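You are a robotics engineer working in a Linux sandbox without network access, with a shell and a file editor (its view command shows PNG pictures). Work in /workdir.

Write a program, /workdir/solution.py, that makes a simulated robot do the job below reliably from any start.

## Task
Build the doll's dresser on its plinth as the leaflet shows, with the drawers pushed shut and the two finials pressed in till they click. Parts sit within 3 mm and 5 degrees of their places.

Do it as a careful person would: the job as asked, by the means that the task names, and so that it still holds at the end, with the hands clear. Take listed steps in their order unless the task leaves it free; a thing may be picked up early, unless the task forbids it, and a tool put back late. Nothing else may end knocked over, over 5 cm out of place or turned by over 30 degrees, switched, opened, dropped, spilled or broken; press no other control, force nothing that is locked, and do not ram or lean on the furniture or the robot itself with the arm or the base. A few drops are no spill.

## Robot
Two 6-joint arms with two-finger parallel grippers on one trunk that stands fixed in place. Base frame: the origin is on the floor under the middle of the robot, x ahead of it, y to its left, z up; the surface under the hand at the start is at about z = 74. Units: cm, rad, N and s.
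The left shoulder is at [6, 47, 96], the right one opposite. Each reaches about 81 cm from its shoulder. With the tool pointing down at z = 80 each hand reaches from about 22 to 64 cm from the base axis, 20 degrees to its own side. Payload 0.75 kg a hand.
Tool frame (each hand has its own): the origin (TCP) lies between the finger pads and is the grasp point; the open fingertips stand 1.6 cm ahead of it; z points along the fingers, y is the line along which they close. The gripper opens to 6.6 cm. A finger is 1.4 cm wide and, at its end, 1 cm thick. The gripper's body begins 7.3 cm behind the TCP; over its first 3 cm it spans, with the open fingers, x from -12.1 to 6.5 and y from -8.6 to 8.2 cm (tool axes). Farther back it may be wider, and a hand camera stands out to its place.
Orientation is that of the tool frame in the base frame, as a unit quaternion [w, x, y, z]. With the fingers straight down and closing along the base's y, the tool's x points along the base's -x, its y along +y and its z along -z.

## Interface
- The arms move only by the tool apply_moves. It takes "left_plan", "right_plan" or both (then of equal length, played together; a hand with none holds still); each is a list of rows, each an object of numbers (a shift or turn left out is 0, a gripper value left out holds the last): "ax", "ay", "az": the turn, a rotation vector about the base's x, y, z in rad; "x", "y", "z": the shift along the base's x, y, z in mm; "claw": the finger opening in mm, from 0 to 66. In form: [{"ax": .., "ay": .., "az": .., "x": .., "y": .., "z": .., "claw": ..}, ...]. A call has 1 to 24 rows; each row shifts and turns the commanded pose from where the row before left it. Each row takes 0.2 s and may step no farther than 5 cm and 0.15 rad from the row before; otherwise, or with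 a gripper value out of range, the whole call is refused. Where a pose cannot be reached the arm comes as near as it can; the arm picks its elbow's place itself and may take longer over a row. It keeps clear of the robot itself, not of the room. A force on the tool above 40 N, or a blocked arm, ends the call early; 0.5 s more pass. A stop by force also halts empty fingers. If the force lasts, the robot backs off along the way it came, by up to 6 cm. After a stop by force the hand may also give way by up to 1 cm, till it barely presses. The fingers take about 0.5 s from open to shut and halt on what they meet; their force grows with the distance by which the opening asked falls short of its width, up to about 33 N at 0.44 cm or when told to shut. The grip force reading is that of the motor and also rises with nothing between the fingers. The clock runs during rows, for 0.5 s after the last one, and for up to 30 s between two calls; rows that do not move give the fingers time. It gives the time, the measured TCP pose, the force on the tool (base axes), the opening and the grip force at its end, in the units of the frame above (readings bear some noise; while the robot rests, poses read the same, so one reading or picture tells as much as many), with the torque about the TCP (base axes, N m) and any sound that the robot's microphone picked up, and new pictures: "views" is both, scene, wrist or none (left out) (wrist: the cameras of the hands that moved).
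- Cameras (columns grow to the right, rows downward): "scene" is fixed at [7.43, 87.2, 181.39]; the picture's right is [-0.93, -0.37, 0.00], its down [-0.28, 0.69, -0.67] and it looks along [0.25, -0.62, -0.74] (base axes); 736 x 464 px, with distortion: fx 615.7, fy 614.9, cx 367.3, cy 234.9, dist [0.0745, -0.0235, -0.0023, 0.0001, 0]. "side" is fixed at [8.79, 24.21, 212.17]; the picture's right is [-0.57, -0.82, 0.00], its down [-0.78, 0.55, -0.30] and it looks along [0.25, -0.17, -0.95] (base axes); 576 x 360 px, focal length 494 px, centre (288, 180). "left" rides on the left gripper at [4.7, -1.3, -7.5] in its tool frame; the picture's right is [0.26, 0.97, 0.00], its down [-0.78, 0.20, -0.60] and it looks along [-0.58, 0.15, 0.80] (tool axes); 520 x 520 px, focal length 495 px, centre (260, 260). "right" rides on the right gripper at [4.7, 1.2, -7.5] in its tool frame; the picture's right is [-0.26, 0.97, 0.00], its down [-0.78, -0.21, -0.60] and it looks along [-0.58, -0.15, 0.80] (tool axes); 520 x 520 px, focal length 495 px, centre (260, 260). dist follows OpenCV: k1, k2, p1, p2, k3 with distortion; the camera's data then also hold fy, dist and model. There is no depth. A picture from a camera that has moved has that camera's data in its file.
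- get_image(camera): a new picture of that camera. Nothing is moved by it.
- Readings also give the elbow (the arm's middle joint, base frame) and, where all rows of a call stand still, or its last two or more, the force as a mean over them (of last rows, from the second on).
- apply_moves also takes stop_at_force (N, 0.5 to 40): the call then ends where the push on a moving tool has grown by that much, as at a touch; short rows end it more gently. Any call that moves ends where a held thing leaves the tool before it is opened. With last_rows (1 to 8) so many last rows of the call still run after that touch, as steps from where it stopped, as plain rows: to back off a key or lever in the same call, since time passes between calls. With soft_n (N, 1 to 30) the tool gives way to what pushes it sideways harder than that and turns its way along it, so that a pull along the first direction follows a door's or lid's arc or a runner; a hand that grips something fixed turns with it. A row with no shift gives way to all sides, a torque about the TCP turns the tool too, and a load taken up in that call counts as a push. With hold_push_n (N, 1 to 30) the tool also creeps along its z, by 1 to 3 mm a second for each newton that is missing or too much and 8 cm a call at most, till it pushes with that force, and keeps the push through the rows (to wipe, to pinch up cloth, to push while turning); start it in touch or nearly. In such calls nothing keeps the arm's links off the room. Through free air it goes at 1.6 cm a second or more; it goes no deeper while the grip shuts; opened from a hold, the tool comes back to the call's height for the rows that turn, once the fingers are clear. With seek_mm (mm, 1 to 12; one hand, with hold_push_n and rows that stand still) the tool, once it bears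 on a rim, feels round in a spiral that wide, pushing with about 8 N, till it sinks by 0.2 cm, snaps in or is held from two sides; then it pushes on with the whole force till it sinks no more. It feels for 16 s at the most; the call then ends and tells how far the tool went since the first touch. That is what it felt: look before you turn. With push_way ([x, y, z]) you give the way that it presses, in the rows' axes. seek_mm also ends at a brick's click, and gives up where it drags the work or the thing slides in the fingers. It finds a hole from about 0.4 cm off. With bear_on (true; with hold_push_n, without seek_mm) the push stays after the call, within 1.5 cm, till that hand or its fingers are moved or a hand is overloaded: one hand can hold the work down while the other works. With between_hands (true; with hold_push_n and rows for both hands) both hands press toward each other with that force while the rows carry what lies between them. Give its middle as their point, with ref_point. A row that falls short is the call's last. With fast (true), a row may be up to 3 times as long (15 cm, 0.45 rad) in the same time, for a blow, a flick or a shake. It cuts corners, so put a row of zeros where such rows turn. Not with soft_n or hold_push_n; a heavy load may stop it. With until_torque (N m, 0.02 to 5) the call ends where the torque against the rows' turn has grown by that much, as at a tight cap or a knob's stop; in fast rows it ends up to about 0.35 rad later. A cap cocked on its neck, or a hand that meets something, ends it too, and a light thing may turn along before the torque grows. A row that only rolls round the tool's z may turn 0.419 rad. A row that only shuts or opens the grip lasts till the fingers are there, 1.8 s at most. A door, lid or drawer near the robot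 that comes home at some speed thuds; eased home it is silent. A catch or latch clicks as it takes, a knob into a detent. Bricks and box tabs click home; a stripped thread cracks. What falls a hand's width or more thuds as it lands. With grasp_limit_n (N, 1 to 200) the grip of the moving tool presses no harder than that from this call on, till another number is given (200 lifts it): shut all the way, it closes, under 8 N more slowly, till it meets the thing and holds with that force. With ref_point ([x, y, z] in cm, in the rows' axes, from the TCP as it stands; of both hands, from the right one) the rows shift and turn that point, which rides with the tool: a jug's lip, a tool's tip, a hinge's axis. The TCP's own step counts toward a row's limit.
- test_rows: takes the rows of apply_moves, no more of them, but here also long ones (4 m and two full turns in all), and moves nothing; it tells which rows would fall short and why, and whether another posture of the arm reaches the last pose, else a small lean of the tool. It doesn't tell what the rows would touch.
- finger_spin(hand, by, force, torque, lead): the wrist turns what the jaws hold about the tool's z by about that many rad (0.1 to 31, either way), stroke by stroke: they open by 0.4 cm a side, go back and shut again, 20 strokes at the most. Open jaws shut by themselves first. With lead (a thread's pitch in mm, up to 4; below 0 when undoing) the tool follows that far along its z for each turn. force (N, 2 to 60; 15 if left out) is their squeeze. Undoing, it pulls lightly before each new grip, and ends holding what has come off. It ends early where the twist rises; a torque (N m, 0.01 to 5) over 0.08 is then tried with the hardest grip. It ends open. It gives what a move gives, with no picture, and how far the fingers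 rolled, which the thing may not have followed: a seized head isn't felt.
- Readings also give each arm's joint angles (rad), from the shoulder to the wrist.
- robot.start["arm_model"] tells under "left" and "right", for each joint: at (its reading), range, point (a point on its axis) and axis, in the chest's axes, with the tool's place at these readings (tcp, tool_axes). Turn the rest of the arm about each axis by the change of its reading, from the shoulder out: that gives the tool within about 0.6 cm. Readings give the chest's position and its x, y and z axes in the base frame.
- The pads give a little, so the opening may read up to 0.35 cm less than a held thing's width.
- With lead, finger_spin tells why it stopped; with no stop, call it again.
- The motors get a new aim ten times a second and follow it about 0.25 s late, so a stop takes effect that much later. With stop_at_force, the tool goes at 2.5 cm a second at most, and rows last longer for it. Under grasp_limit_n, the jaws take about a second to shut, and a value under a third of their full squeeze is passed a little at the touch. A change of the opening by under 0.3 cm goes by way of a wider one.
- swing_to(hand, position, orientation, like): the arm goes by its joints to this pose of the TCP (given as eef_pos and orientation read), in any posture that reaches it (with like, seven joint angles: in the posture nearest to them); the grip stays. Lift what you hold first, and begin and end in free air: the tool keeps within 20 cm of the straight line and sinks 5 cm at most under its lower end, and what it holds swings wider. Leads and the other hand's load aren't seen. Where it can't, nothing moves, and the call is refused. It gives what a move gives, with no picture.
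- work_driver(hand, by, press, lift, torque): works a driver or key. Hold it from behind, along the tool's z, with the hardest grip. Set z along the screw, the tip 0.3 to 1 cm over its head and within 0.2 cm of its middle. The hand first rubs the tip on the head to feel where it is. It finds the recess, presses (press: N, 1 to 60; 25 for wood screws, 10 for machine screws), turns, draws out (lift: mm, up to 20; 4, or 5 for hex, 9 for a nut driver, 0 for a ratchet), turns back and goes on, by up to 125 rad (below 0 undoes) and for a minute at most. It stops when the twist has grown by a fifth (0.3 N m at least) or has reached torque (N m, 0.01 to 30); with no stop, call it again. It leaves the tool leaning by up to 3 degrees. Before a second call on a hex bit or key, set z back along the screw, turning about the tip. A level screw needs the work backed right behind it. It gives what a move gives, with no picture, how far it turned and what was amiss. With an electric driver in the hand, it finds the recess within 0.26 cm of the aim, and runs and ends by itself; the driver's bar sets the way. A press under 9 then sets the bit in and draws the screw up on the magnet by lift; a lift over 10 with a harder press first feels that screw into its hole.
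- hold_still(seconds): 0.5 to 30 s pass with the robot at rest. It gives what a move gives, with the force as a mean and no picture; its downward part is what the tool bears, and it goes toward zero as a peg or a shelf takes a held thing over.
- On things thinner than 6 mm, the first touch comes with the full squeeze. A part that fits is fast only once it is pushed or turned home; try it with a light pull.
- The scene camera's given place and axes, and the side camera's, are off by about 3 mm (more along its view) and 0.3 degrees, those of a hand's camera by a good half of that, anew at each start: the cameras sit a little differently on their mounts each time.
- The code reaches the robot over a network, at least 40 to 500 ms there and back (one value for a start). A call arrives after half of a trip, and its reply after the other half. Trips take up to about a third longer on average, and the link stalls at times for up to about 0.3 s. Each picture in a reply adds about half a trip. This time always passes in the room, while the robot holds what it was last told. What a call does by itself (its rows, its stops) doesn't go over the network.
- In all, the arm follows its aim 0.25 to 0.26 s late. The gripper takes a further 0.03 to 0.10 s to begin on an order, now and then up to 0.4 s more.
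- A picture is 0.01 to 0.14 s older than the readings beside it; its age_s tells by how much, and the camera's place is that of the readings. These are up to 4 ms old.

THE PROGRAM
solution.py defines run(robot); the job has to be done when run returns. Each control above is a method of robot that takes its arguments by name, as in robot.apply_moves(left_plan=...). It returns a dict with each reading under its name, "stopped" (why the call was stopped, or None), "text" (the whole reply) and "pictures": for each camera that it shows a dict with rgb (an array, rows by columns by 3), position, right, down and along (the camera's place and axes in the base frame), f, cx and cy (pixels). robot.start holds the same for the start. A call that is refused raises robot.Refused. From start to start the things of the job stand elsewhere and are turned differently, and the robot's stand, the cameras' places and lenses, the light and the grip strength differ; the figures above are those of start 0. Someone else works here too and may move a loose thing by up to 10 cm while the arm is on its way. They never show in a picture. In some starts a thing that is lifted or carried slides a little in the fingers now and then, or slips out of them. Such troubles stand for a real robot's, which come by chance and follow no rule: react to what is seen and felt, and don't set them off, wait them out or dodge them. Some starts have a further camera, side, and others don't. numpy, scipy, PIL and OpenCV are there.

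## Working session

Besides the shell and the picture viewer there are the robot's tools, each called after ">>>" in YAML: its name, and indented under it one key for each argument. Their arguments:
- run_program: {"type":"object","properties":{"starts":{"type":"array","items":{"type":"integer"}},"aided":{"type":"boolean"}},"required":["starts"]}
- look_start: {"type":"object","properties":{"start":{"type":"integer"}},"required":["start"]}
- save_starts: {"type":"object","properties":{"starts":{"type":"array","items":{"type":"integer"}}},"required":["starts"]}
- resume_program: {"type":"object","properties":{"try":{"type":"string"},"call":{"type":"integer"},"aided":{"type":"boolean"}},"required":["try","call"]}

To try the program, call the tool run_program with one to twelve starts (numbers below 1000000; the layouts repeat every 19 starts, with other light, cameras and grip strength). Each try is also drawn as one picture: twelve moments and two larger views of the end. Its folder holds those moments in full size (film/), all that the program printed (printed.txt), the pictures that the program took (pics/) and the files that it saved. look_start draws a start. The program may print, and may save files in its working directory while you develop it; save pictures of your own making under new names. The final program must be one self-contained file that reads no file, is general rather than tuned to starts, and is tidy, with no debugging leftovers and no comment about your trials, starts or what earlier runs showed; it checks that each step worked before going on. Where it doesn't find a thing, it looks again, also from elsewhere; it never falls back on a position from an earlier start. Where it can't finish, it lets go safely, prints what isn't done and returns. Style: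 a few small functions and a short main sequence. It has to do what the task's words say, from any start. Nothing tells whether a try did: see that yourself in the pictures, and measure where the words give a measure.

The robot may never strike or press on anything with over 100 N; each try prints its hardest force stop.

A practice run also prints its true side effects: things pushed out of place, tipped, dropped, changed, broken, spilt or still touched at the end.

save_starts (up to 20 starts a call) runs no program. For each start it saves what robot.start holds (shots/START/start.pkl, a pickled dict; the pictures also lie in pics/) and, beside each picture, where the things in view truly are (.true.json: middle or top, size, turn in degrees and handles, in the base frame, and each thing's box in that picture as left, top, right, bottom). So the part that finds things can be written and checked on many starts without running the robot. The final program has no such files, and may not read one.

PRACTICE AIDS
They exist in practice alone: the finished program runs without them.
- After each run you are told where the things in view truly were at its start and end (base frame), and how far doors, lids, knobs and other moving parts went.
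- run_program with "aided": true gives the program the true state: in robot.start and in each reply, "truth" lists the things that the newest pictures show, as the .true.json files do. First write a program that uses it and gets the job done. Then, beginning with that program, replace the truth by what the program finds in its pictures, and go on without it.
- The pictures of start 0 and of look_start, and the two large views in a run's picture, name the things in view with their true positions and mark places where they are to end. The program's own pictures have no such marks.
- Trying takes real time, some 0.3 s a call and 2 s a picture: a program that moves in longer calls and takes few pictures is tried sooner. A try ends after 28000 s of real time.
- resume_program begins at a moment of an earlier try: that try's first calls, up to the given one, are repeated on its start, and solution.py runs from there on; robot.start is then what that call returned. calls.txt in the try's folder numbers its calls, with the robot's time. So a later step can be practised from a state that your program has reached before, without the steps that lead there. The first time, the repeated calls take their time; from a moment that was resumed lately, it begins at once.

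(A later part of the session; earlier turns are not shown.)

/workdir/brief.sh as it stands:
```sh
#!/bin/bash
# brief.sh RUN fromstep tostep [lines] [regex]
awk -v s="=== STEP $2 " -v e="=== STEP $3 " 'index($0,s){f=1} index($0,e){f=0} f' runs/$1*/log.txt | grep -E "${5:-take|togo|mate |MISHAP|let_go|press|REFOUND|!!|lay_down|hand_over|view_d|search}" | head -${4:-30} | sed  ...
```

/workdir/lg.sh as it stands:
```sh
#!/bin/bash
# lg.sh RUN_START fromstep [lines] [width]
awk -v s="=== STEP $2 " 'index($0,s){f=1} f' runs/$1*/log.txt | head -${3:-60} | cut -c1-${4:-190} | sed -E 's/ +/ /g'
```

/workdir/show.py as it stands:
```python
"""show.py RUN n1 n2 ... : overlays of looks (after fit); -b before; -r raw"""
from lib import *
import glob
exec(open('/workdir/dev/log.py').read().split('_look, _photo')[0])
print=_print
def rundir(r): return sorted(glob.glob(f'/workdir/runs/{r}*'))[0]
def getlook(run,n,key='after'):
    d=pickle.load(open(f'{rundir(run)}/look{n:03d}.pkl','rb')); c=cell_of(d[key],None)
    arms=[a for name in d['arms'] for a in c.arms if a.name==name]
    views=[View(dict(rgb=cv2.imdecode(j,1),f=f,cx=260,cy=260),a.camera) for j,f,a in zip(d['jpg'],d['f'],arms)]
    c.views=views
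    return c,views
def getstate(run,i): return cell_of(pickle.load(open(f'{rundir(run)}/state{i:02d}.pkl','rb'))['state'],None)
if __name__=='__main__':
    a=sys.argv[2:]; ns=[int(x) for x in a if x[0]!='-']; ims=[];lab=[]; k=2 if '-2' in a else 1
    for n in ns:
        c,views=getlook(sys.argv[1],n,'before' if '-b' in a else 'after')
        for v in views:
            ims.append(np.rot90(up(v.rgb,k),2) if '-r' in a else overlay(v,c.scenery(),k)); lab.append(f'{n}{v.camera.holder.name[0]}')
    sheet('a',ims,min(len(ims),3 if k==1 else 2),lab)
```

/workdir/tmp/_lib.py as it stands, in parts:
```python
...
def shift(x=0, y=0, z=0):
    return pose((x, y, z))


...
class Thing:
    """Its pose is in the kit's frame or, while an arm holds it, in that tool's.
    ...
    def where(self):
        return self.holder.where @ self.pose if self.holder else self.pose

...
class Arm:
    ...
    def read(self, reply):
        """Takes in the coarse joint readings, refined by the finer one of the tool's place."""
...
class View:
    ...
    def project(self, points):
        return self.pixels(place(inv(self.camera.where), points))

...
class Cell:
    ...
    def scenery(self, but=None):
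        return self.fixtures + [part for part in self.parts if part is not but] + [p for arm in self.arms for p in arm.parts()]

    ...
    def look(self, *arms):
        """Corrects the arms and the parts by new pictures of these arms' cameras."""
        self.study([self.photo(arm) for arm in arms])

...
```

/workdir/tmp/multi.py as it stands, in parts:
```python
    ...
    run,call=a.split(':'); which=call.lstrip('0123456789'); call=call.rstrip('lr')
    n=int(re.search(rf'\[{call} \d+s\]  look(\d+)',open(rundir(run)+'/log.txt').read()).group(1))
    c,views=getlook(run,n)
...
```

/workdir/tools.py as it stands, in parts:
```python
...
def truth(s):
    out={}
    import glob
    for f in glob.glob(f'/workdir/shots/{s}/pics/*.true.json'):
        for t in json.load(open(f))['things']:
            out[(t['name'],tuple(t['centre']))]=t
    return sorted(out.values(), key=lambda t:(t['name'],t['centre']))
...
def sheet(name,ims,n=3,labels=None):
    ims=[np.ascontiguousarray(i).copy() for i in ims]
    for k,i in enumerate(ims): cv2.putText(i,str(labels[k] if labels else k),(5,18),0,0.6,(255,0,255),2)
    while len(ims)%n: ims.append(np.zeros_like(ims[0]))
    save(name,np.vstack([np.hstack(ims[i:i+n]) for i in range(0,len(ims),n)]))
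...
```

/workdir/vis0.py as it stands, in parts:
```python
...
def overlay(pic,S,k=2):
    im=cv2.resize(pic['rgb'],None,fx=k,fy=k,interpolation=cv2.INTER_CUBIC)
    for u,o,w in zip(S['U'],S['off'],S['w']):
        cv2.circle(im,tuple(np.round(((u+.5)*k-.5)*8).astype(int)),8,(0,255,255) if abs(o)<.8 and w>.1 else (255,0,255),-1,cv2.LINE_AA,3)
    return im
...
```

```bash
cd /workdir && python3 - <<'EOF'
from show import *
print([t for t in truth(0) if 'finial' in t['name']])
import re
for run in ('012_start19','012_start20','012_start28'):
    L=open(rundir(run)+'/log.txt').read(); L=L[L.index('=== STEP 15'):]
    print(run,re.findall(r'look(\d+) ',L))
EOF
./lg.sh 012_start28 15 70 170 | sed -E 's/changed [^t]*//; s/^\[([0-9]+) [0-9]+s\]/\1/' | grep -v " mate "
```

```text
[{'name': 'finial', 'centre': [54.5, -23.3, 78.3], 'size': [1.4, 1.4, 3.2], 'yaw': -90.0, 'tilt': 0, 'foot_top_z': [76.7, 79.9]}]
012_start19 ['143', '144', '145', '146', '147', '148', '149', '150', '151', '152', '153', '154', '155', '156', '157', '158', '159', '160', '161', '162', '163', '164', '165', '166', '167', '168', '169', '170', '171', '172', '173', '174', '175', '176', '177', '178', '179', '180', '181']
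012_start20 ['121', '122', '123', '124', '125', '126', '127', '128', '129', '130', '131', '132', '133', '134', '135', '136', '137', '138', '139', '140', '141', '142', '143', '144', '145', '146', '147', '148', '149', '150', '151', '152', '153', '154', '155', '156', '157', '158']
012_start28 ['142', '143', '144', '145', '146', '147', '148', '149', '150', '151', '152', '153', '154', '155', '156', '157', '158', '159', '160', '161', '162', '163', '164', '165']
683 === STEP 15 finial
683 take finial at [ 4.45 -30.8 1.8 ] right w1.4 at [0. 0. 0.5] z[-0.12 0.66 -0.74] cam[-0.1 0.7 0.7]
685 look142 r -4.0 +1.4 +0.3|+0.4 +0.7 +0.5 all 78/175 MISSED finial 0/32
685 finial 0/32 at [ 4.45 -30.8 1.8 ] [-0. 0. 0.] true-est -39.5 -0.0 +0.0 yaw 0 tilt 0
685 search ['finial'] -> []
685 MISHAP in take the finial is not where it was
685 PRINT Trying again: the finial is not where it was.
685 recover 
685 look_down_on -7 22
687 look143 l -1.5 -0.2 -0.5|-0.1 -0.4 -0.3 all 552/649
687 search ['finial'] -> []
687 look_down_on -7 -24
689 look144 r -1.5 -0.5 -1.9|-0.1 -0.1 -0.0 all 410/544
689 search ['finial'] -> []
689 look_down_on -9 3
691 look145 l -0.3 +0.1 +0.1|+0.0 +0.0 -0.1 all 715/877
691 search ['finial'] -> []
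691 look_down_on -7 -8
693 look146 r -0.3 -1.3 -0.8|-0.1 -0.0 -0.2 all 532/672
693 search ['finial'] -> []
693 look_down_on 4 20
695 look147 l +0.6 +0.6 -1.0|+0.0 -0.0 +0.0 all 328/375
695 search ['finial'] -> []
695 look_down_on 4 -20
697 look148 r +0.3 -0.1 +0.4|+0.1 -0.1 +0.0 all 397/530
697 search ['finial'] -> []
697 look_down_on -18 26
699 look149 l -0.5 -0.2 +0.9|-0.1 +0.0 +0.1 all 387/444
699 search ['finial'] -> []
699 look_down_on -18 -26
701 look150 r -0.3 +0.3 -0.1|-0.0 +0.0 +0.1 all 334/464
701 search ['finial'] -> []
701 look_down_on -18 0
703 look151 l -0.5 +0.5 +0.2|+0.0 +0.0 -0.2 all 636/735
703 search ['finial'] -> []
703 look_down_on 6 0
705 look152 l -0.2 +0.3 -2.4|+0.1 -0.3 -0.2 all 731/948 MISSED plate shelf 32/110 MISSED plate shelf 29/89
705 search ['finial'] -> []
705 look_down_on -4 38
707 look153 l +0.8 +1.0 +2.0|+0.1 +0.4 +0.3 all 343/367
707 search ['finial'] -> []
707 look_down_on -4 -38
709 look154 r +0.9 +0.3 +0.5|+0.1 -0.1 -0.1 all 197/271
709 search ['finial'] -> []
709 take finial at [ 0.5 -30.8 1.8] right w1.4 at [0. 0. 0.5] z[ 0.12 0.66 -0.74] cam[0.1 0.7 0.7]
711 look155 r -0.0 +0.1 -1.0|-0.0 +0.0 +0.0 all 65/164
711 finial 20/35 at [ 0.46 -30.82 1.8 ] [ 0. -0. 0.] true-est +0.4 +0.2 -0.0 yaw 0 tilt 0
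712 r move +2.4 +10.9 -14.6 miss +0.5 +0.5 +0.6|+0.3 +0.3 +0.1 F [-8.4, -1.2, 3.5] open 2.41/0.1 
713 r move +1.3 +9.4 -11.8 miss +1.1 +0.6 +0.7|+0.2 -0.3 +0.0 F [-6.0, -1.0, 4.1] open 2.41/0.1 
715 r move +0.0 -0.0 +33.0 miss -0.6 +0.0 -1.1|-0.0 +0.3 +0.0 F [-1.0, 0.3, -4.9] open 1.28/21.3 
715 fit_in finial to [ 0.8 -4. 19.1]
722 look156 l +1.8 -2.4 +7.2|-0.3 +0.9 -0.7 r -1.0 -0.8 -0.6|-0.2 -0.3 -0.1 all 391/614
722 finial 13/28 togo 2.12 off -1.0 -1.1 +21.2|+0.3 -1.8 +0.3 true-est +1.4 +0.1 -0.8 yaw -61 tilt 1
723 r move +1.3 +1.2 -8.4 miss +0.9 +2.2 +4.7|+0.5 -0.0 +0.1 F [-1.6, -1.4, 2.3] open 1.28/20.7 
724 r move -0.9 -2.2 -4.7 miss -0.5 +0.2 +0.7|+0.2 +0.1 +0.0 F [-1.6, -1.4, 0.7] open 1.28/20.6 
725 !! apply_moves None ['heard: snap'] 
725 r move +0.5 -0.2 -8.7 miss +0.1 -0.3 -1.9|+0.2 +0.2 -0.4 F [2.4, 1.8, 5.1] open 1.28/20.6 push 1.5
727 look157 l +0.6 +0.8 -0.8|+0.3 +0.1 +0.2 r -0.0 +0.2 +0.5|-0.0 -0.1 +0.0 all 303/561
727 finial 12/31 togo 0.32 off -0.3 -0.1 +3.2|+0.4 -0.5 -0.4 true-est +1.3 -0.9 -1.8 yaw -62 tilt 3
727 MISHAP in fit_in the finial is not to be seen in the right hand
727 PRINT Trying again: the finial is not to be seen in the right hand.
727 recover 
728 r move -0.0 -0.0 +16.2 miss -0.1 -0.1 -2.4|-0.2 +0.2 -0.1 F [0.3, -0.8, -7.6] open 1.28/20.5 
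730 look158 l +0.5 -0.0 -0.8|+0.1 +0.0 +0.0 r -0.2 +0.8 -0.4|+0.1 +0.1 +0.1 all 210/682 MISSED cornice 21/277
730 finial 14/32 togo 1.63 off -0.2 +1.3 +16.3|+0.1 +0.3 -0.4 true-est +1.8 -1.5 -1.1 yaw -62 tilt 2
732 inspect 
732 view_dresser 
735 look159 l -2.5 +3.2 -6.6|+2.4 +0.3 +0.1 all 922/1080
735 finial 0/0 togo 1.64 off -0.8 +0.7 +16.4|+0.1 +0.3 -0.4 true-est +2.8 -0.5 +5.9 yaw -62 tilt 2
735 REFOUND red drawer 13/17 -> 35/41 by -2.0 +0.7 +1.3|+0.2 +1.7 -0.3 true-est +1.4 -0.8 -1.7 yaw 0 tilt 0
```

```bash
cd /workdir && cat > tmp/t45.py <<'EOF'
import sys; sys.path.insert(0,'/workdir')
from show import *
ims=[];lab=[]
for run,n in (('012_start20',121),('012_start28',142),('012_start28',155),('012_start28',156),('012_start28',157),('012_start19',143)):
    c,views=getlook(run,n)
    for v in views:
        fs=[p for p in c.parts if p.name=='finial']
        if not any(p.holder for p in fs): 
            c.parts=[p for p in c.parts if p.name!='finial']+[Thing('finial',shift(x,-30.8,1.8),IN_HOLDER) for x in (.5,6)]
            fs=[p for p in c.parts if p.name=='finial']
        f=min(fs,key=lambda p:norm(p.where[:3,3]-v.camera.where[:3,3]))
        u=v.project(f.where[:3,3]); d=norm(f.where[:3,3]-v.camera.where[:3,3]); r=int(495*2.6/d)
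        k=4; im=overlay(v,c.scenery(),k,False)
        im=cv2.copyMakeBorder(im,600,600,600,600,0); x,y=(u*k+600).astype(int)
        if not(0<u[0]<520 and 0<u[1]<520): continue
        ims.append(np.rot90(cv2.resize(im[y-r*k:y+r*k,x-r*k:x+r*k],(390,390),interpolation=cv2.INTER_AREA),2)); lab.append(f'{run[-2:]}:{n}{v.camera.holder.name[0]}')
sheet('a',ims,4,lab)
EOF
python3 tmp/t45.py
```

```text
(no output)
```

View /workdir/tmp/a.png

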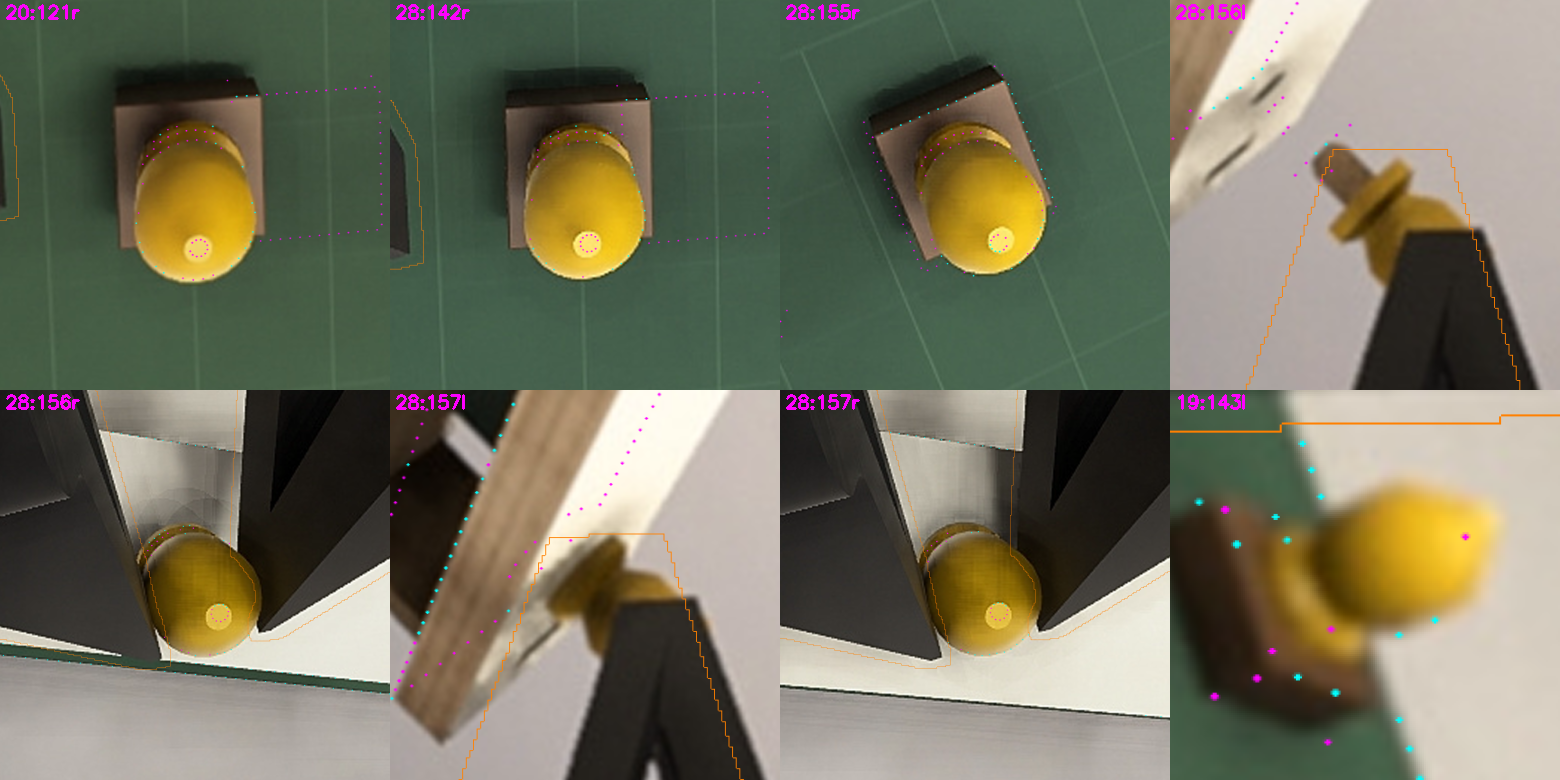

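```bash
cd /workdir && for s in 20 28 19; do W=200 ./brief.sh 012_start$s 12 14 400 "take|togo|push|MISHAP|mate rack|let_go|press|REFOUND|STEP" | grep -vE "^[0-9]+ take" | sed -E 's/ F \[.*open [^ ]*//; s/ T .*//; s/mate rs \[ ?0.8 +(-?)6.2 13.4\]/   rs\1/; s/ yaw.*//' | cut -c1-90 | head -42; echo; done
```

```text
473 === STEP 12 ps
497 ps 177/219 togo 3.48 off -33.8 +1.9 +2.8|-0.1 -0.6 +0.9
504 ps 168/203 togo 1.99 off -19.8 -0.4 +1.1|-0.1 -0.2 -0.0
509 ps 141/171 togo 1.08 off -10.7 -0.1 +1.2|+0.0 -0.4 -0.1
509    rs- 113/141 off +0.8 +0.2 +0.7|+0.5 +2.3 +0.6
512 ps 161/195 togo 1.74 off -17.3 -0.6 +1.9|-0.1 -0.0 -0.0
518 ps 148/174 togo 0.82 off -7.8 +0.2 +0.1|+0.2 -0.7 +0.2
521 ps 145/167 togo 0.31 off -2.6 +0.9 +1.2|-0.1 -0.4 -0.0
521    rs- 24/145 off +1.0 -1.0 +0.1|+0.6 +0.6 +0.0
521 REFOUND rs 24/145 -> 108/142 by +2.2 +1.2 +1.1|-0.4 +4.7 +1.0
521 REFOUND rs 19/49 -> 33/50 by +2.5 +0.3 +0.5|+0.3 +4.9 +0.6
521 let_go 
526 ps 212/252 togo 0.41 off -3.8 -0.3 -0.2|-0.1 -0.3 -0.4
526 press ps 0.0
530 ps 164/201 togo 0.41 off -3.8 -0.3 -0.2|+0.0 -0.3 -0.3
535 ps 123/161 togo 0.03 off -0.1 -0.1 -0.3|+0.2 -0.1 +0.1
535 === STEP 13 ps
567 ps 106/155 togo 3.86 off -38.2 +2.2 +1.5|-0.1 -0.3 +0.4
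574 ps 111/157 togo 1.98 off -19.7 +0.3 +0.6|+0.0 -0.1 +0.0
574 REFOUND rs 19/24 -> 23/26 by -0.4 +0.1 +0.0|-0.1 +0.2 -0.6
578 ps 135/144 togo 0.81 off -7.8 +0.1 +0.1|-0.3 -0.0 -0.1
581 ps 92/102 togo 0.23 off -1.7 -0.4 +0.1|-0.2 +0.1 -0.2
581    rs 60/78 off +1.0 +0.1 +0.6|-0.8 +1.7 -0.4
581 let_go 
586 ps 172/178 togo 0.27 off -2.0 +0.2 -0.2|-0.2 -0.4 +0.8
586 press ps 0.0
590 ps 61/149 togo 0.98 off -8.8 +0.3 -0.2|-0.4 -0.3 +0.8
596 ps 111/115 togo 0.01 off -0.1 +0.1 -0.4|-0.4 -0.2 -0.2

443 === STEP 12 ps
471 ps 101/139 togo 3.45 off -33.6 +0.0 +1.9|+0.4 +0.6 -1.2
477 ps 84/110 togo 2.01 off -19.8 +0.3 -0.1|+0.2 +0.1 -0.5
483 ps 100/103 togo 0.92 off -9.0 -0.9 +1.1|-0.3 -0.1 -0.1
486 ps 90/92 togo 0.02 off -0.1 -0.7 +0.7|-0.4 +0.5 -0.3
486 REFOUND rs 14/75 -> 51/80 by +2.9 +0.1 +0.5|-0.8 +4.5 -0.0
486 let_go 
491 ps 121/124 togo 0.20 off -1.7 -0.3 -0.4|+0.1 -0.1 -0.8
491 press ps 0.0
496 ps 147/179 togo 0.22 off -1.5 -0.3 -0.4|+0.1 -0.0 -0.7
502 ps 129/160 togo 0.02 off -0.1 -0.0 -0.4|+0.1 -0.2 +0.1
502 === STEP 13 ps
516 MISHAP in hand_over the ps is not to be seen in the left hand
536 ps 133/158 togo 3.90 off -35.2 -1.0 +1.4|-1.3 +0.0 -3.5
541 ps 118/175 togo 2.37 off -23.4 +0.4 +0.9|-0.1 -0.5 -0.1
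541    rs- 31/42 off +1.3 +0.5 +0.1|-0.4 +1.3 -0.0
541    rs 70/89 off +0.9 +0.0 +0.4|-0.9 +1.9 -0.4
544 ps 145/160 togo 2.91 off -28.8 -2.2 +1.4|+0.7 -0.3 +0.3
550 ps 154/182 togo 2.03 off -20.1 +0.3 +0.1|+0.1 -0.1 +0.1
555 ps 152/154 togo 1.11 off -11.0 +0.3 +1.2|+0.3 -0.2 -0.1
555    rs 57/83 off +1.4 +0.2 +0.5|-0.6 +1.9 -0.4
558 ps 136/161 togo 1.80 off -17.6 +0.5 +1.6|+0.4 +0.2 -0.1
562 ps 149/154 togo 0.98 off -9.2 +0.6 +0.5|+0.1 +0.0 +0.1
562    rs 65/85 off +0.8 +0.3 +0.3|-0.6 +1.3 -0.3
565 ps 137/171 togo 1.72 off -17.2 +1.4 +0.5|+0.0 +0.1 +0.0
569 ps 150/157 togo 1.01 off -9.9 +0.3 +0.6|-0.1 -0.2 -0.0
569    rs- 22/32 off +1.2 +0.2 +0.3|-0.1 +1.1 -0.1
572 ps 129/170 togo 1.71 off -16.8 +0.9 +0.7|-0.1 +0.1 -0.1
576 ps 150/154 togo 0.86 off -8.6 -0.2 +0.5|+0.3 +0.1 +0.2
576 REFOUND rs 7/76 -> 68/86 by +3.8 +0.2 +0.8|-0.1 +5.2 -0.8
579 ps 139/173 togo 1.47 off -14.7 +0.3 +0.1|+0.1 +0.2 +0.1
579    rs 58/75 off -1.2 -0.5 -0.3|+0.4 -1.4 -0.2
584 ps 150/161 togo 0.90 off -8.9 -0.6 +1.1|+0.0 -0.5 +0.0
584 REFOUND rs 1/42 -> 32/35 by +3.5 -0.3 +1.2|-0.2 +5.8 -0.0
584 REFOUND rs 7/78 -> 70/93 by +4.7 +0.9 +1.9|-0.2 +7.2 -0.5
587 ps 155/186 togo 1.96 off -19.4 +0.3 +1.1|+0.1 +0.4 -0.1
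587 REFOUND rs 6/49 -> 43/46 by -3.0 -1.3 -0.1|+0.5 -1.9 -0.4
591 ps 151/153 togo 1.15 off -11.4 -1.3 +0.5|+0.2 -0.0 -0.2
591    rs 33/83 off +1.0 +0.6 -0.0|-1.2 +1.3 -0.4
591 REFOUND rs 33/83 -> 66/85 by +1.2 -0.9 +0.2|+1.0 +2.4 -0.1
594 ps 147/156 togo 1.60 off -14.9 -0.2 +0.8|+0.1 +0.2 -0.3
594    rs 63/81 off -1.6 -0.9 -0.4|+0.5 -1.5 -0.1

499 === STEP 12 ps
523 ps 142/189 togo 3.70 off -36.6 -1.2 +1.0|+0.1 -0.6 -0.3
527 ps 144/201 togo 1.98 off -19.6 -0.3 +0.3|+0.0 +0.2 -0.0
533 ps 143/168 togo 0.96 off -9.3 -0.0 +0.4|-0.2 +0.1 -0.1
533    rs- 114/143 off +0.8 +0.2 +0.7|+0.2 +2.0 +0.3
536 ps 148/195 togo 1.72 off -16.9 +0.6 +0.8|-0.1 +0.2 +0.2
540 ps 143/169 togo 0.82 off -8.0 -0.3 +0.3|-0.0 -0.0 -0.3
543 ps 116/145 togo 0.20 off -1.6 +0.1 +0.8|+0.0 +0.4 -0.2
543 REFOUND rs 25/140 -> 105/142 by +2.1 -0.3 +0.7|-0.1 +4.1 +0.9
543 REFOUND rs 12/51 -> 33/50 by +2.2 +0.1 +0.4|+0.1 +4.9 +0.3
543 let_go 
548 ps 212/250 togo 0.65 off -4.8 -0.1 -0.3|+0.0 -0.6 -1.6
548 press ps 0.0
552 ps 153/192 togo 0.65 off -4.8 +0.1 -0.2|+0.1 -0.6 -1.6
557 ps 125/161 togo 0.04 off -0.2 +0.0 -0.2|+0.1 -0.1 +0.1
557 === STEP 13 ps
579 MISHAP in travel no free way for the right arm
588 ps 105/170 togo 3.57 off -35.1 +0.8 +4.9|+0.4 -1.5 -0.4
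592 ps 108/157 togo 2.15 off -20.9 -0.6 -0.8|-0.2 -0.1 +0.0
597 ps 145/157 togo 0.86 off -8.3 +0.1 +0.6|+0.1 -0.4 +0.3
597 REFOUND rs 19/34 -> 24/30 by +2.7 -0.3 +0.2|+0.1 +5.0 -0.4
600 ps 136/161 togo 1.66 off -15.5 +1.3 +1.2|+0.6 -0.4 +0.4
600    rs- 28/53 off -1.4 -1.5 -0.0|+1.0 -1.1 -0.0
600 REFOUND rs 28/53 -> 41/50 by -1.0 +0.5 +0.5|-0.3 -0.8 -0.5
604 ps 142/157 togo 1.10 off -11.0 +0.3 +0.6|+0.2 -0.0 +0.3
607 ps 144/164 togo 1.89 off -18.6 +1.5 +0.9|+0.2 -0.0 +0.3
607 REFOUND rs 21/37 -> 26/39 by -0.2 +0.4 -0.0|-0.8 +0.1 -0.6
613 ps 145/158 togo 0.88 off -8.4 +1.1 +1.1|-0.2 -0.4 -0.1
613 REFOUND rs 13/44 -> 26/30 by +1.8 -1.0 +0.4|-0.9 +3.6 -0.0
613 REFOUND rs 18/38 -> 29/34 by +3.2 -0.2 +0.8|+0.3 +5.7 -0.4
616 ps 148/163 togo 1.72 off -17.0 +2.1 -0.1|-0.3 -0.5 -0.3
616 REFOUND rs 16/48 -> 35/46 by -1.5 +0.2 -0.9|-0.2 -1.7 -0.4
623 ps 139/153 togo 1.10 off -10.6 -0.2 +1.9|-0.1 -0.3 -0.0
623 REFOUND rs 12/52 -> 29/35 by +3.1 -1.8 +1.2|+1.5 +5.0 -0.2
623 REFOUND rs 30/51 -> 40/53 by +0.5 -0.2 +0.6|+0.5 +0.9 -0.2
626 ps 137/156 togo 1.71 off -16.7 +0.7 +1.3|+0.2 -0.2 -0.2
626    rs- 24/47 off -1.3 -2.0 +0.3|+1.6 -1.0 +0.1
626 REFOUND rs 24/47 -> 37/47 by -0.4 +0.2 +0.3|+0.7 -0.8 -0.3
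626 REFOUND rs 15/49 -> 40/57 by -1.2 -1.6 -0.1|+2.2 -0.1 -0.5
630 ps 142/156 togo 1.02 off -10.1 +0.0 +1.1|+0.1 +0.2 +0.1
630    rs 13/50 off -0.4 -0.7 +0.1|+1.5 +0.1 +0.1
630 REFOUND rs 24/45 -> 33/41 by +0.6 -0.4 +0.7|+0.8 +0.7 -0.6
```

```bash
cd /workdir && ls && wc -l src/*.py && cat src/a_math.py src/b_shapes.py
```

```text
an1.py
an2.py
an3.py
ba.py
bench.py
brief.sh
build.py
crop.py
dev
dims.py
ed.py
fake.py
fing.py
kin.py
lg.sh
lib.py
mksurvey.py
model0.py
pics
resume.py
runs
shots
show.py
solution.py
src
start0
survey1.py
tmp
tools.py
vis0.py
   64 src/a_math.py
  201 src/b_shapes.py
   93 src/c_things.py
  191 src/d_arm.py
  241 src/e_vision.py
  203 src/f_cell.py
  180 src/g_room.py
  222 src/h_plan.py
  307 src/i_skills.py
  151 src/j_main.py
 1853 total
"""Builds the doll's dresser. Units: cm, rad, N. Poses are 4 x 4 matrices in the kit's frame:
origin on the mat under the plinth, x towards the dresser's back, y to the left, z up."""
import collections
import contextlib
import functools
import itertools

import cv2
import numpy as np
from scipy.linalg import block_diag
from scipy.sparse.csgraph import dijkstra
from scipy.spatial.transform import Rotation

inv, norm = np.linalg.inv, np.linalg.norm
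X, Y, Z = np.eye(3)
dice = np.random.default_rng(0)


class Mishap(Exception):
    """A step went otherwise than planned; it is begun again from what the cameras show."""


# ---------------------------------------------------------------- poses

def pose(at=(0, 0, 0), axes=np.eye(3)):
    T = np.zeros(np.broadcast_shapes(np.shape(at)[:-1], np.shape(axes)[:-2]) + (4, 4))
    T[..., :3, :3], T[..., :3, 3], T[..., 3, 3] = axes, at, 1
    return T


def shift(x=0, y=0, z=0):
    return pose((x, y, z))


def rotation(axis, angle):
    cross, angle = np.cross(np.eye(3), axis), np.asarray(angle)[..., None, None]
    return np.eye(3) + np.sin(angle) * cross + (1 - np.cos(angle)) * (cross @ cross)


def turn(axis, degrees):
    return pose(axes=rotation(axis, np.radians(degrees)))


def moved(T, step):
    """T shifted by step[:3] and turned about its own origin by the rotation vector step[3:]."""
    return pose(T[:3, 3] + step[:3], Rotation.from_rotvec(step[3:]).as_matrix() @ T[:3, :3])


def step_to(A, B):
    """The step for which moved(A, step) is B."""
    return np.r_[B[:3, 3] - A[:3, 3], Rotation.from_matrix(B[:3, :3] @ A[:3, :3].T).as_rotvec()]


def place(T, points):
    return np.asarray(points) @ np.swapaxes(T[..., :3, :3], -1, -2) + (T[:, None, :3, 3] if T.ndim > 2 else T[:3, 3])


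def unit(v):
    return v / np.maximum(norm(v, axis=-1, keepdims=True), 1e-9)


def spread(*sigmas):
    return np.diag(np.square(sigmas, dtype=float))



# ---------------------------------------------------------------- shapes

WOOD, WHITE, BROWN, GREEN, TEAL, RED, BLUE, GOLD, BLACK, PALE = np.array([
    (240, 205, 155), (250, 245, 230), (115, 75, 52), (72, 112, 80), (85, 150, 140),
    (175, 56, 48), (66, 100, 180), (235, 180, 30), (40, 38, 40), (215, 205, 200)], float)
POSTS = (-6.2, 0, 6.2)


def rectangle(x, y, half_x, half_y):
    return [(x + a * half_x, y + b * half_y) for a, b in ((-1, -1), (1, -1), (1, 1), (-1, 1))]


def circle(x, y, radius):
    return [(x + radius * np.cos(a), y + radius * np.sin(a)) for a in np.arange(12) * np.pi / 6]


def bevelled(corners):
    """An outline in which each corner given as (x, y, bevel) is cut off."""
    xy = np.array([c[:2] for c in corners], float)
    outline = []
    for corner, here, before, after in zip(corners, xy, np.roll(xy, 1, 0), np.roll(xy, -1, 0)):
        outline += [here + corner[2] * unit(p - here) for p in (before, after)] if len(corner) > 2 else [here]
    return outline


def ring(outline, z):
    return np.c_[np.array(outline, float), np.full(len(outline), z)]


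def band(low, high, colour):
    """The faces between two rings. A face is (its rings, its colour)."""
    return [([np.array([low[i - 1], low[i], high[i], high[i - 1]])], colour) for i in range(len(low))]


def board(corners, z0, z1, colour=WOOD, top=None, bottom=None, holes=()):
    """The faces of an outline raised from z0 to z1. A hole is (outline, upper bevel, lower bevel)."""
    outline = bevelled(corners)
    faces = band(ring(outline, z0), ring(outline, z1), colour)
    upper, lower = [ring(outline, z1)], [ring(outline, z0)[::-1]]
    for hole, above, below in holes:
        hole = np.array(hole)[::-1]
        rings = [ring(hole + wider * np.sign(hole - hole.mean(0)), z)
                 for wider, z in ((below, z0), (0, z0 + below), (0, z1 - above), (above, z1))]
        for low, high, shade in zip(rings, rings[1:], (.8, .55, .8)):
            faces += band(low, high, colour * shade) if high[0, 2] > low[0, 2] else []
        upper.append(rings[-1])
        lower.append(rings[0][::-1])
    return faces + [(upper, colour if top is None else top), (lower, colour if bottom is None else bottom)]


def turned_on_lathe(profile, colour):
    rings = [ring(circle(0, 0, radius), z) for z, radius in profile]
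    faces = [face for low, high in zip(rings, rings[1:]) for face in band(low, high, colour)]
    return faces + [([rings[0][::-1]], colour), ([rings[-1]], colour)]


def placed_faces(T, faces):
    return [([place(T, r) for r in rings], colour) for rings, colour in faces]


def box_faces(box, colour, top=None):
    x0, x1, y0, y1, z0, z1 = box
    return board([(x0, y0), (x1, y0), (x1, y1), (x0, y1)], z0, z1, colour, top)


def centred(x, y, half_x, half_y, z0, z1):
    return x - half_x, x + half_x, y - half_y, y + half_y, z0, z1


def skin(box, spacing):
    """Points all over the surface of a box (x0, x1, y0, y1, z0, z1)."""
    low, high = np.reshape(box, (3, 2)).T
    steps = [np.linspace(a, b, int(np.ceil((b - a) / spacing)) + 1) for a, b in zip(low, high)]
    points = np.array(list(itertools.product(*steps)))
    return points[(np.isclose(points, low) | np.isclose(points, high)).any(1)]


class Shape:
    """Flat coloured faces for the cameras, and boxes for the planner."""

    def __init__(self, faces, boxes=()):
        self.rings = [rings for rings, _ in faces]
        self.colours = np.array([colour for _, colour in faces])
        self.normals = unit(np.array([np.cross(r[0], np.roll(r[0], -1, 0)).sum(0) for r in self.rings]))
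        self.anchors = np.array([r[0][0] for r in self.rings])
        self.starts = np.vstack([r for rings in self.rings for r in rings])
        self.ends = np.vstack([np.roll(r, -1, 0) for rings in self.rings for r in rings])
        self.face_of = np.concatenate([np.full(len(r), i) for i, rings in enumerate(self.rings) for r in rings])
        self.low, self.high = self.starts.min(0), self.starts.max(0)
        self.boxes = np.reshape(boxes, (-1, 3, 2)).astype(float)

    def points(self):
        return np.vstack([skin(box, 1) for box in self.boxes])


def block_shape(colour, *boxes):
    return Shape([face for box in boxes for face in box_faces(box, colour)], boxes)


def notch(at, mouth, half=.33):
    return [(mouth, at + half, .15), (0, at + half), (0, at - half), (mouth, at - half, .15)]


def upright_shape(depth, height, foot, head, notches):
    """A side: half its depth and height, the spans of its two tenons, the heights of its notches."""
    tip = height + .9
    corners = [(-depth, -height), (foot[0], -height), (foot[0], -tip, .15), (foot[1], -tip, .15),
               (foot[1], -height), (depth, -height), (depth, height), (head[1], height), (head[1], tip, .15),
               (head[0], tip, .15), (head[0], height), (-depth, height)]
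    corners += [corner for at in notches for corner in notch(at, -depth, .345)]
    boxes = [centred(0, 0, depth, .3, -height, height), (*foot, -.3, .3, -tip, 0), (*head, -.3, .3, 0, tip)]
    return Shape(placed_faces(turn(X, 90), board(corners, -.3, .3)), boxes)


def shelf_shape(depth, notches):
    corners = [(-depth, -7.1), (depth, -7.1)] + [c for at in notches for c in notch(at, depth)[::-1]]
    return Shape(board(corners + [(depth, 7.1), (-depth, 7.1)], -.3, .3), [centred(0, 0, depth, 7.1, -.3, .3)])


def slab_shape(depth, length, height, top, holes):
    return Shape(board(rectangle(0, 0, depth, length), -height, height, top=top, holes=holes),
                 [centred(0, 0, depth, length, -height, height)])


def drawer_shape(colour):
    front, floor = centred(-1.4, 0, .2, 2.75, -1.53, 1.53), centred(.7, 0, 1.9, 2.45, -1.53, -1.23)
    outline = [(-1.2, -2.75), (2.9, -2.75, .2), (2.9, 2.75, .2), (-1.2, 2.75)]
    walls = board(outline + [(-1.2, 2.45), (2.6, 2.45), (2.6, -2.45), (-1.2, -2.45)], -1.53, 1.53)
    knob = turned_on_lathe([(-2.85, .45), (-2.8, .56), (-2.68, .64), (-2.3, .64), (-2.18, .5), (-2.18, .3), (-1.6, .3)], WOOD)
    boxes = [front, floor, (2.6, 2.9, -2.75, 2.75, -1.53, 1.53), centred(-2.25, 0, .65, .65, -.65, .65)]
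    boxes += [centred(.85, y, 2.05, .15, -1.53, 1.53) for y in (-2.6, 2.6)]
    return Shape(box_faces(front, colour) + walls + box_faces(floor, .7 * WOOD) + placed_faces(turn(Y, 90), knob),
                 boxes)


def panel_shape():
    corners = [(*corner, .15) for corner in rectangle(0, 0, 8.5, 5.5)]
    return Shape(placed_faces(turn(Y, 90), board(corners, -.25, .25, top=TEAL, bottom=TEAL)),
                 [centred(0, 0, .25, 5.5, -8.5, 8.5)])


def finial_shape():
    profile = [(-1.6, .28), (-.7, .28), (-.7, .7), (-.4, .7), (-.3, .45), (0, .7), (.9, .7), (1.3, .45), (1.6, .1)]
    return Shape(turned_on_lathe(profile, GOLD), [centred(0, 0, .65, .65, -.7, 1.5), centred(0, 0, .28, .28, -1.6, 0)])


def mat_shape():
    """The mat with the tray and the holders that are fixed to it."""
    mat = (-21, 9, -34, 34, -1.8, 0)
    holders = [centred(0, 0, 3.73, 7.92, 0, .78), centred(6.8, 25.5, .87, 6.13, 0, 2.18)]
    holders += [centred(-16.5, y, 1.95, .95, 0, 1.1) for y in (12.5, 17.2, 21.9)]
    holders += [centred(-16.6, y, 1.35, .95, 0, 1.1) for y in (27, 31.5)]
    holders += [centred(x, -30.8, 1, 1, 0, 1.1) for x in (.5, 4.45)]
    holders += [centred(x, y + side, depth, .4, 0, .8) for side in (-3.2, 3.2) for x, y, depth in (
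        (-17.5, -18.2, 1.2), (-11, -18.2, 1.85), (-3.5, -18.2, 2.25), (5.2, -18.2, 2.9), (.9, 21.5, 1.2))]
    return Shape(box_faces(mat, .7 * WOOD, GREEN) + [f for box in holders for f in box_faces(box, BROWN)],
                 [mat] + holders)


def finger_ring(z):
    """The corners of a finger's section at z in the tool's frame; y counts from where it touches a held thing."""
    x0, x1, y0, y1 = [np.interp(z, (-7.3, -4.8, -3.6, 1.64), column) for column in (
        (-2.3, -3, -2.05, -.16), (1.9, 2.6, 1.82, .835), (.55, .55, .52, 0), (2.9, 2.9, 2.68, .207))]
    return ring([(x0, y0), (x1, y0), (x1, y1), (x0, y1)], z)


def finger_shape(side, *heights):
    rings = [(finger_ring(z) * (1, side, 1))[::side] for z in heights]
    faces = [face for low, high in zip(rings, rings[1:]) for face in band(low, high, BLACK)]
    return Shape(faces + [([rings[-1]], BLACK)])


GROOVE = rectangle(2.235, 0, .28, 5.53)
SHAPES = {
    "mat": mat_shape(),
    "plinth": slab_shape(2.9, 7.1, .7, WOOD, [(rectangle(-.5, y, 1.32, .32), .11, 0) for y in POSTS]
                         + [(GROOVE, .11, 0)]),
    "cupboard side": upright_shape(2.25, 3.5, (-1.45, 1.15), (-1.75, -.35), [.025]),
    "drawer shelf": shelf_shape(2.25, POSTS),
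    "worktop": slab_shape(2.9, 7.3, .5, WHITE, [(rectangle(-1.4, y, .72, .32), 0, .11) for y in POSTS]
                          + [(rectangle(.8, y, .72, .32), .11, 0) for y in POSTS[::2]] + [(GROOVE, .11, 0)]),
    "back panel": panel_shape(),
    "red drawer": drawer_shape(RED),
    "blue drawer": drawer_shape(BLUE),
    "rack side": upright_shape(1.2, 4, (-.7, .7), (-.5, .5), [1.55, -1.25]),
    "plate shelf": shelf_shape(1.2, POSTS[::2]),
    "cornice": slab_shape(1.85, 7.3, .5, WHITE, [(rectangle(0, y, .52, .32), 0, .11) for y in POSTS[::2]]
                          + [(circle(0, y, .32), 0, 0) for y in (-4, 4)]),
    "finial": finial_shape(),
    "table": block_shape(PALE, (-24, 40, -55, 55, -8, -1.8)),
    "leaflet": block_shape(PALE, (0, 30, -37, 17, 0, 40)),
    "platform": block_shape(BLACK, (-30, 19, -65, 65, 60, 83.5)),
    "hand": block_shape(BLACK, (-3.1, 3, -7.8, 7.8, -9.8, -7.3), (-11.7, 2, -3, 3, -13.5, -9.1),
                        (-3.5, 3.5, -3.5, 3.5, -23, -13), (4.5, 6.1, -2.2, 2.2, -9, -7.7)),
    **{("fingertip", side): finger_shape(side, -1.5, 1.64) for side in (-1, 1)},
    **{("finger", side): finger_shape(side, -7.3, -4.8, -3.6, -1.5) for side in (-1, 1)},
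}
```

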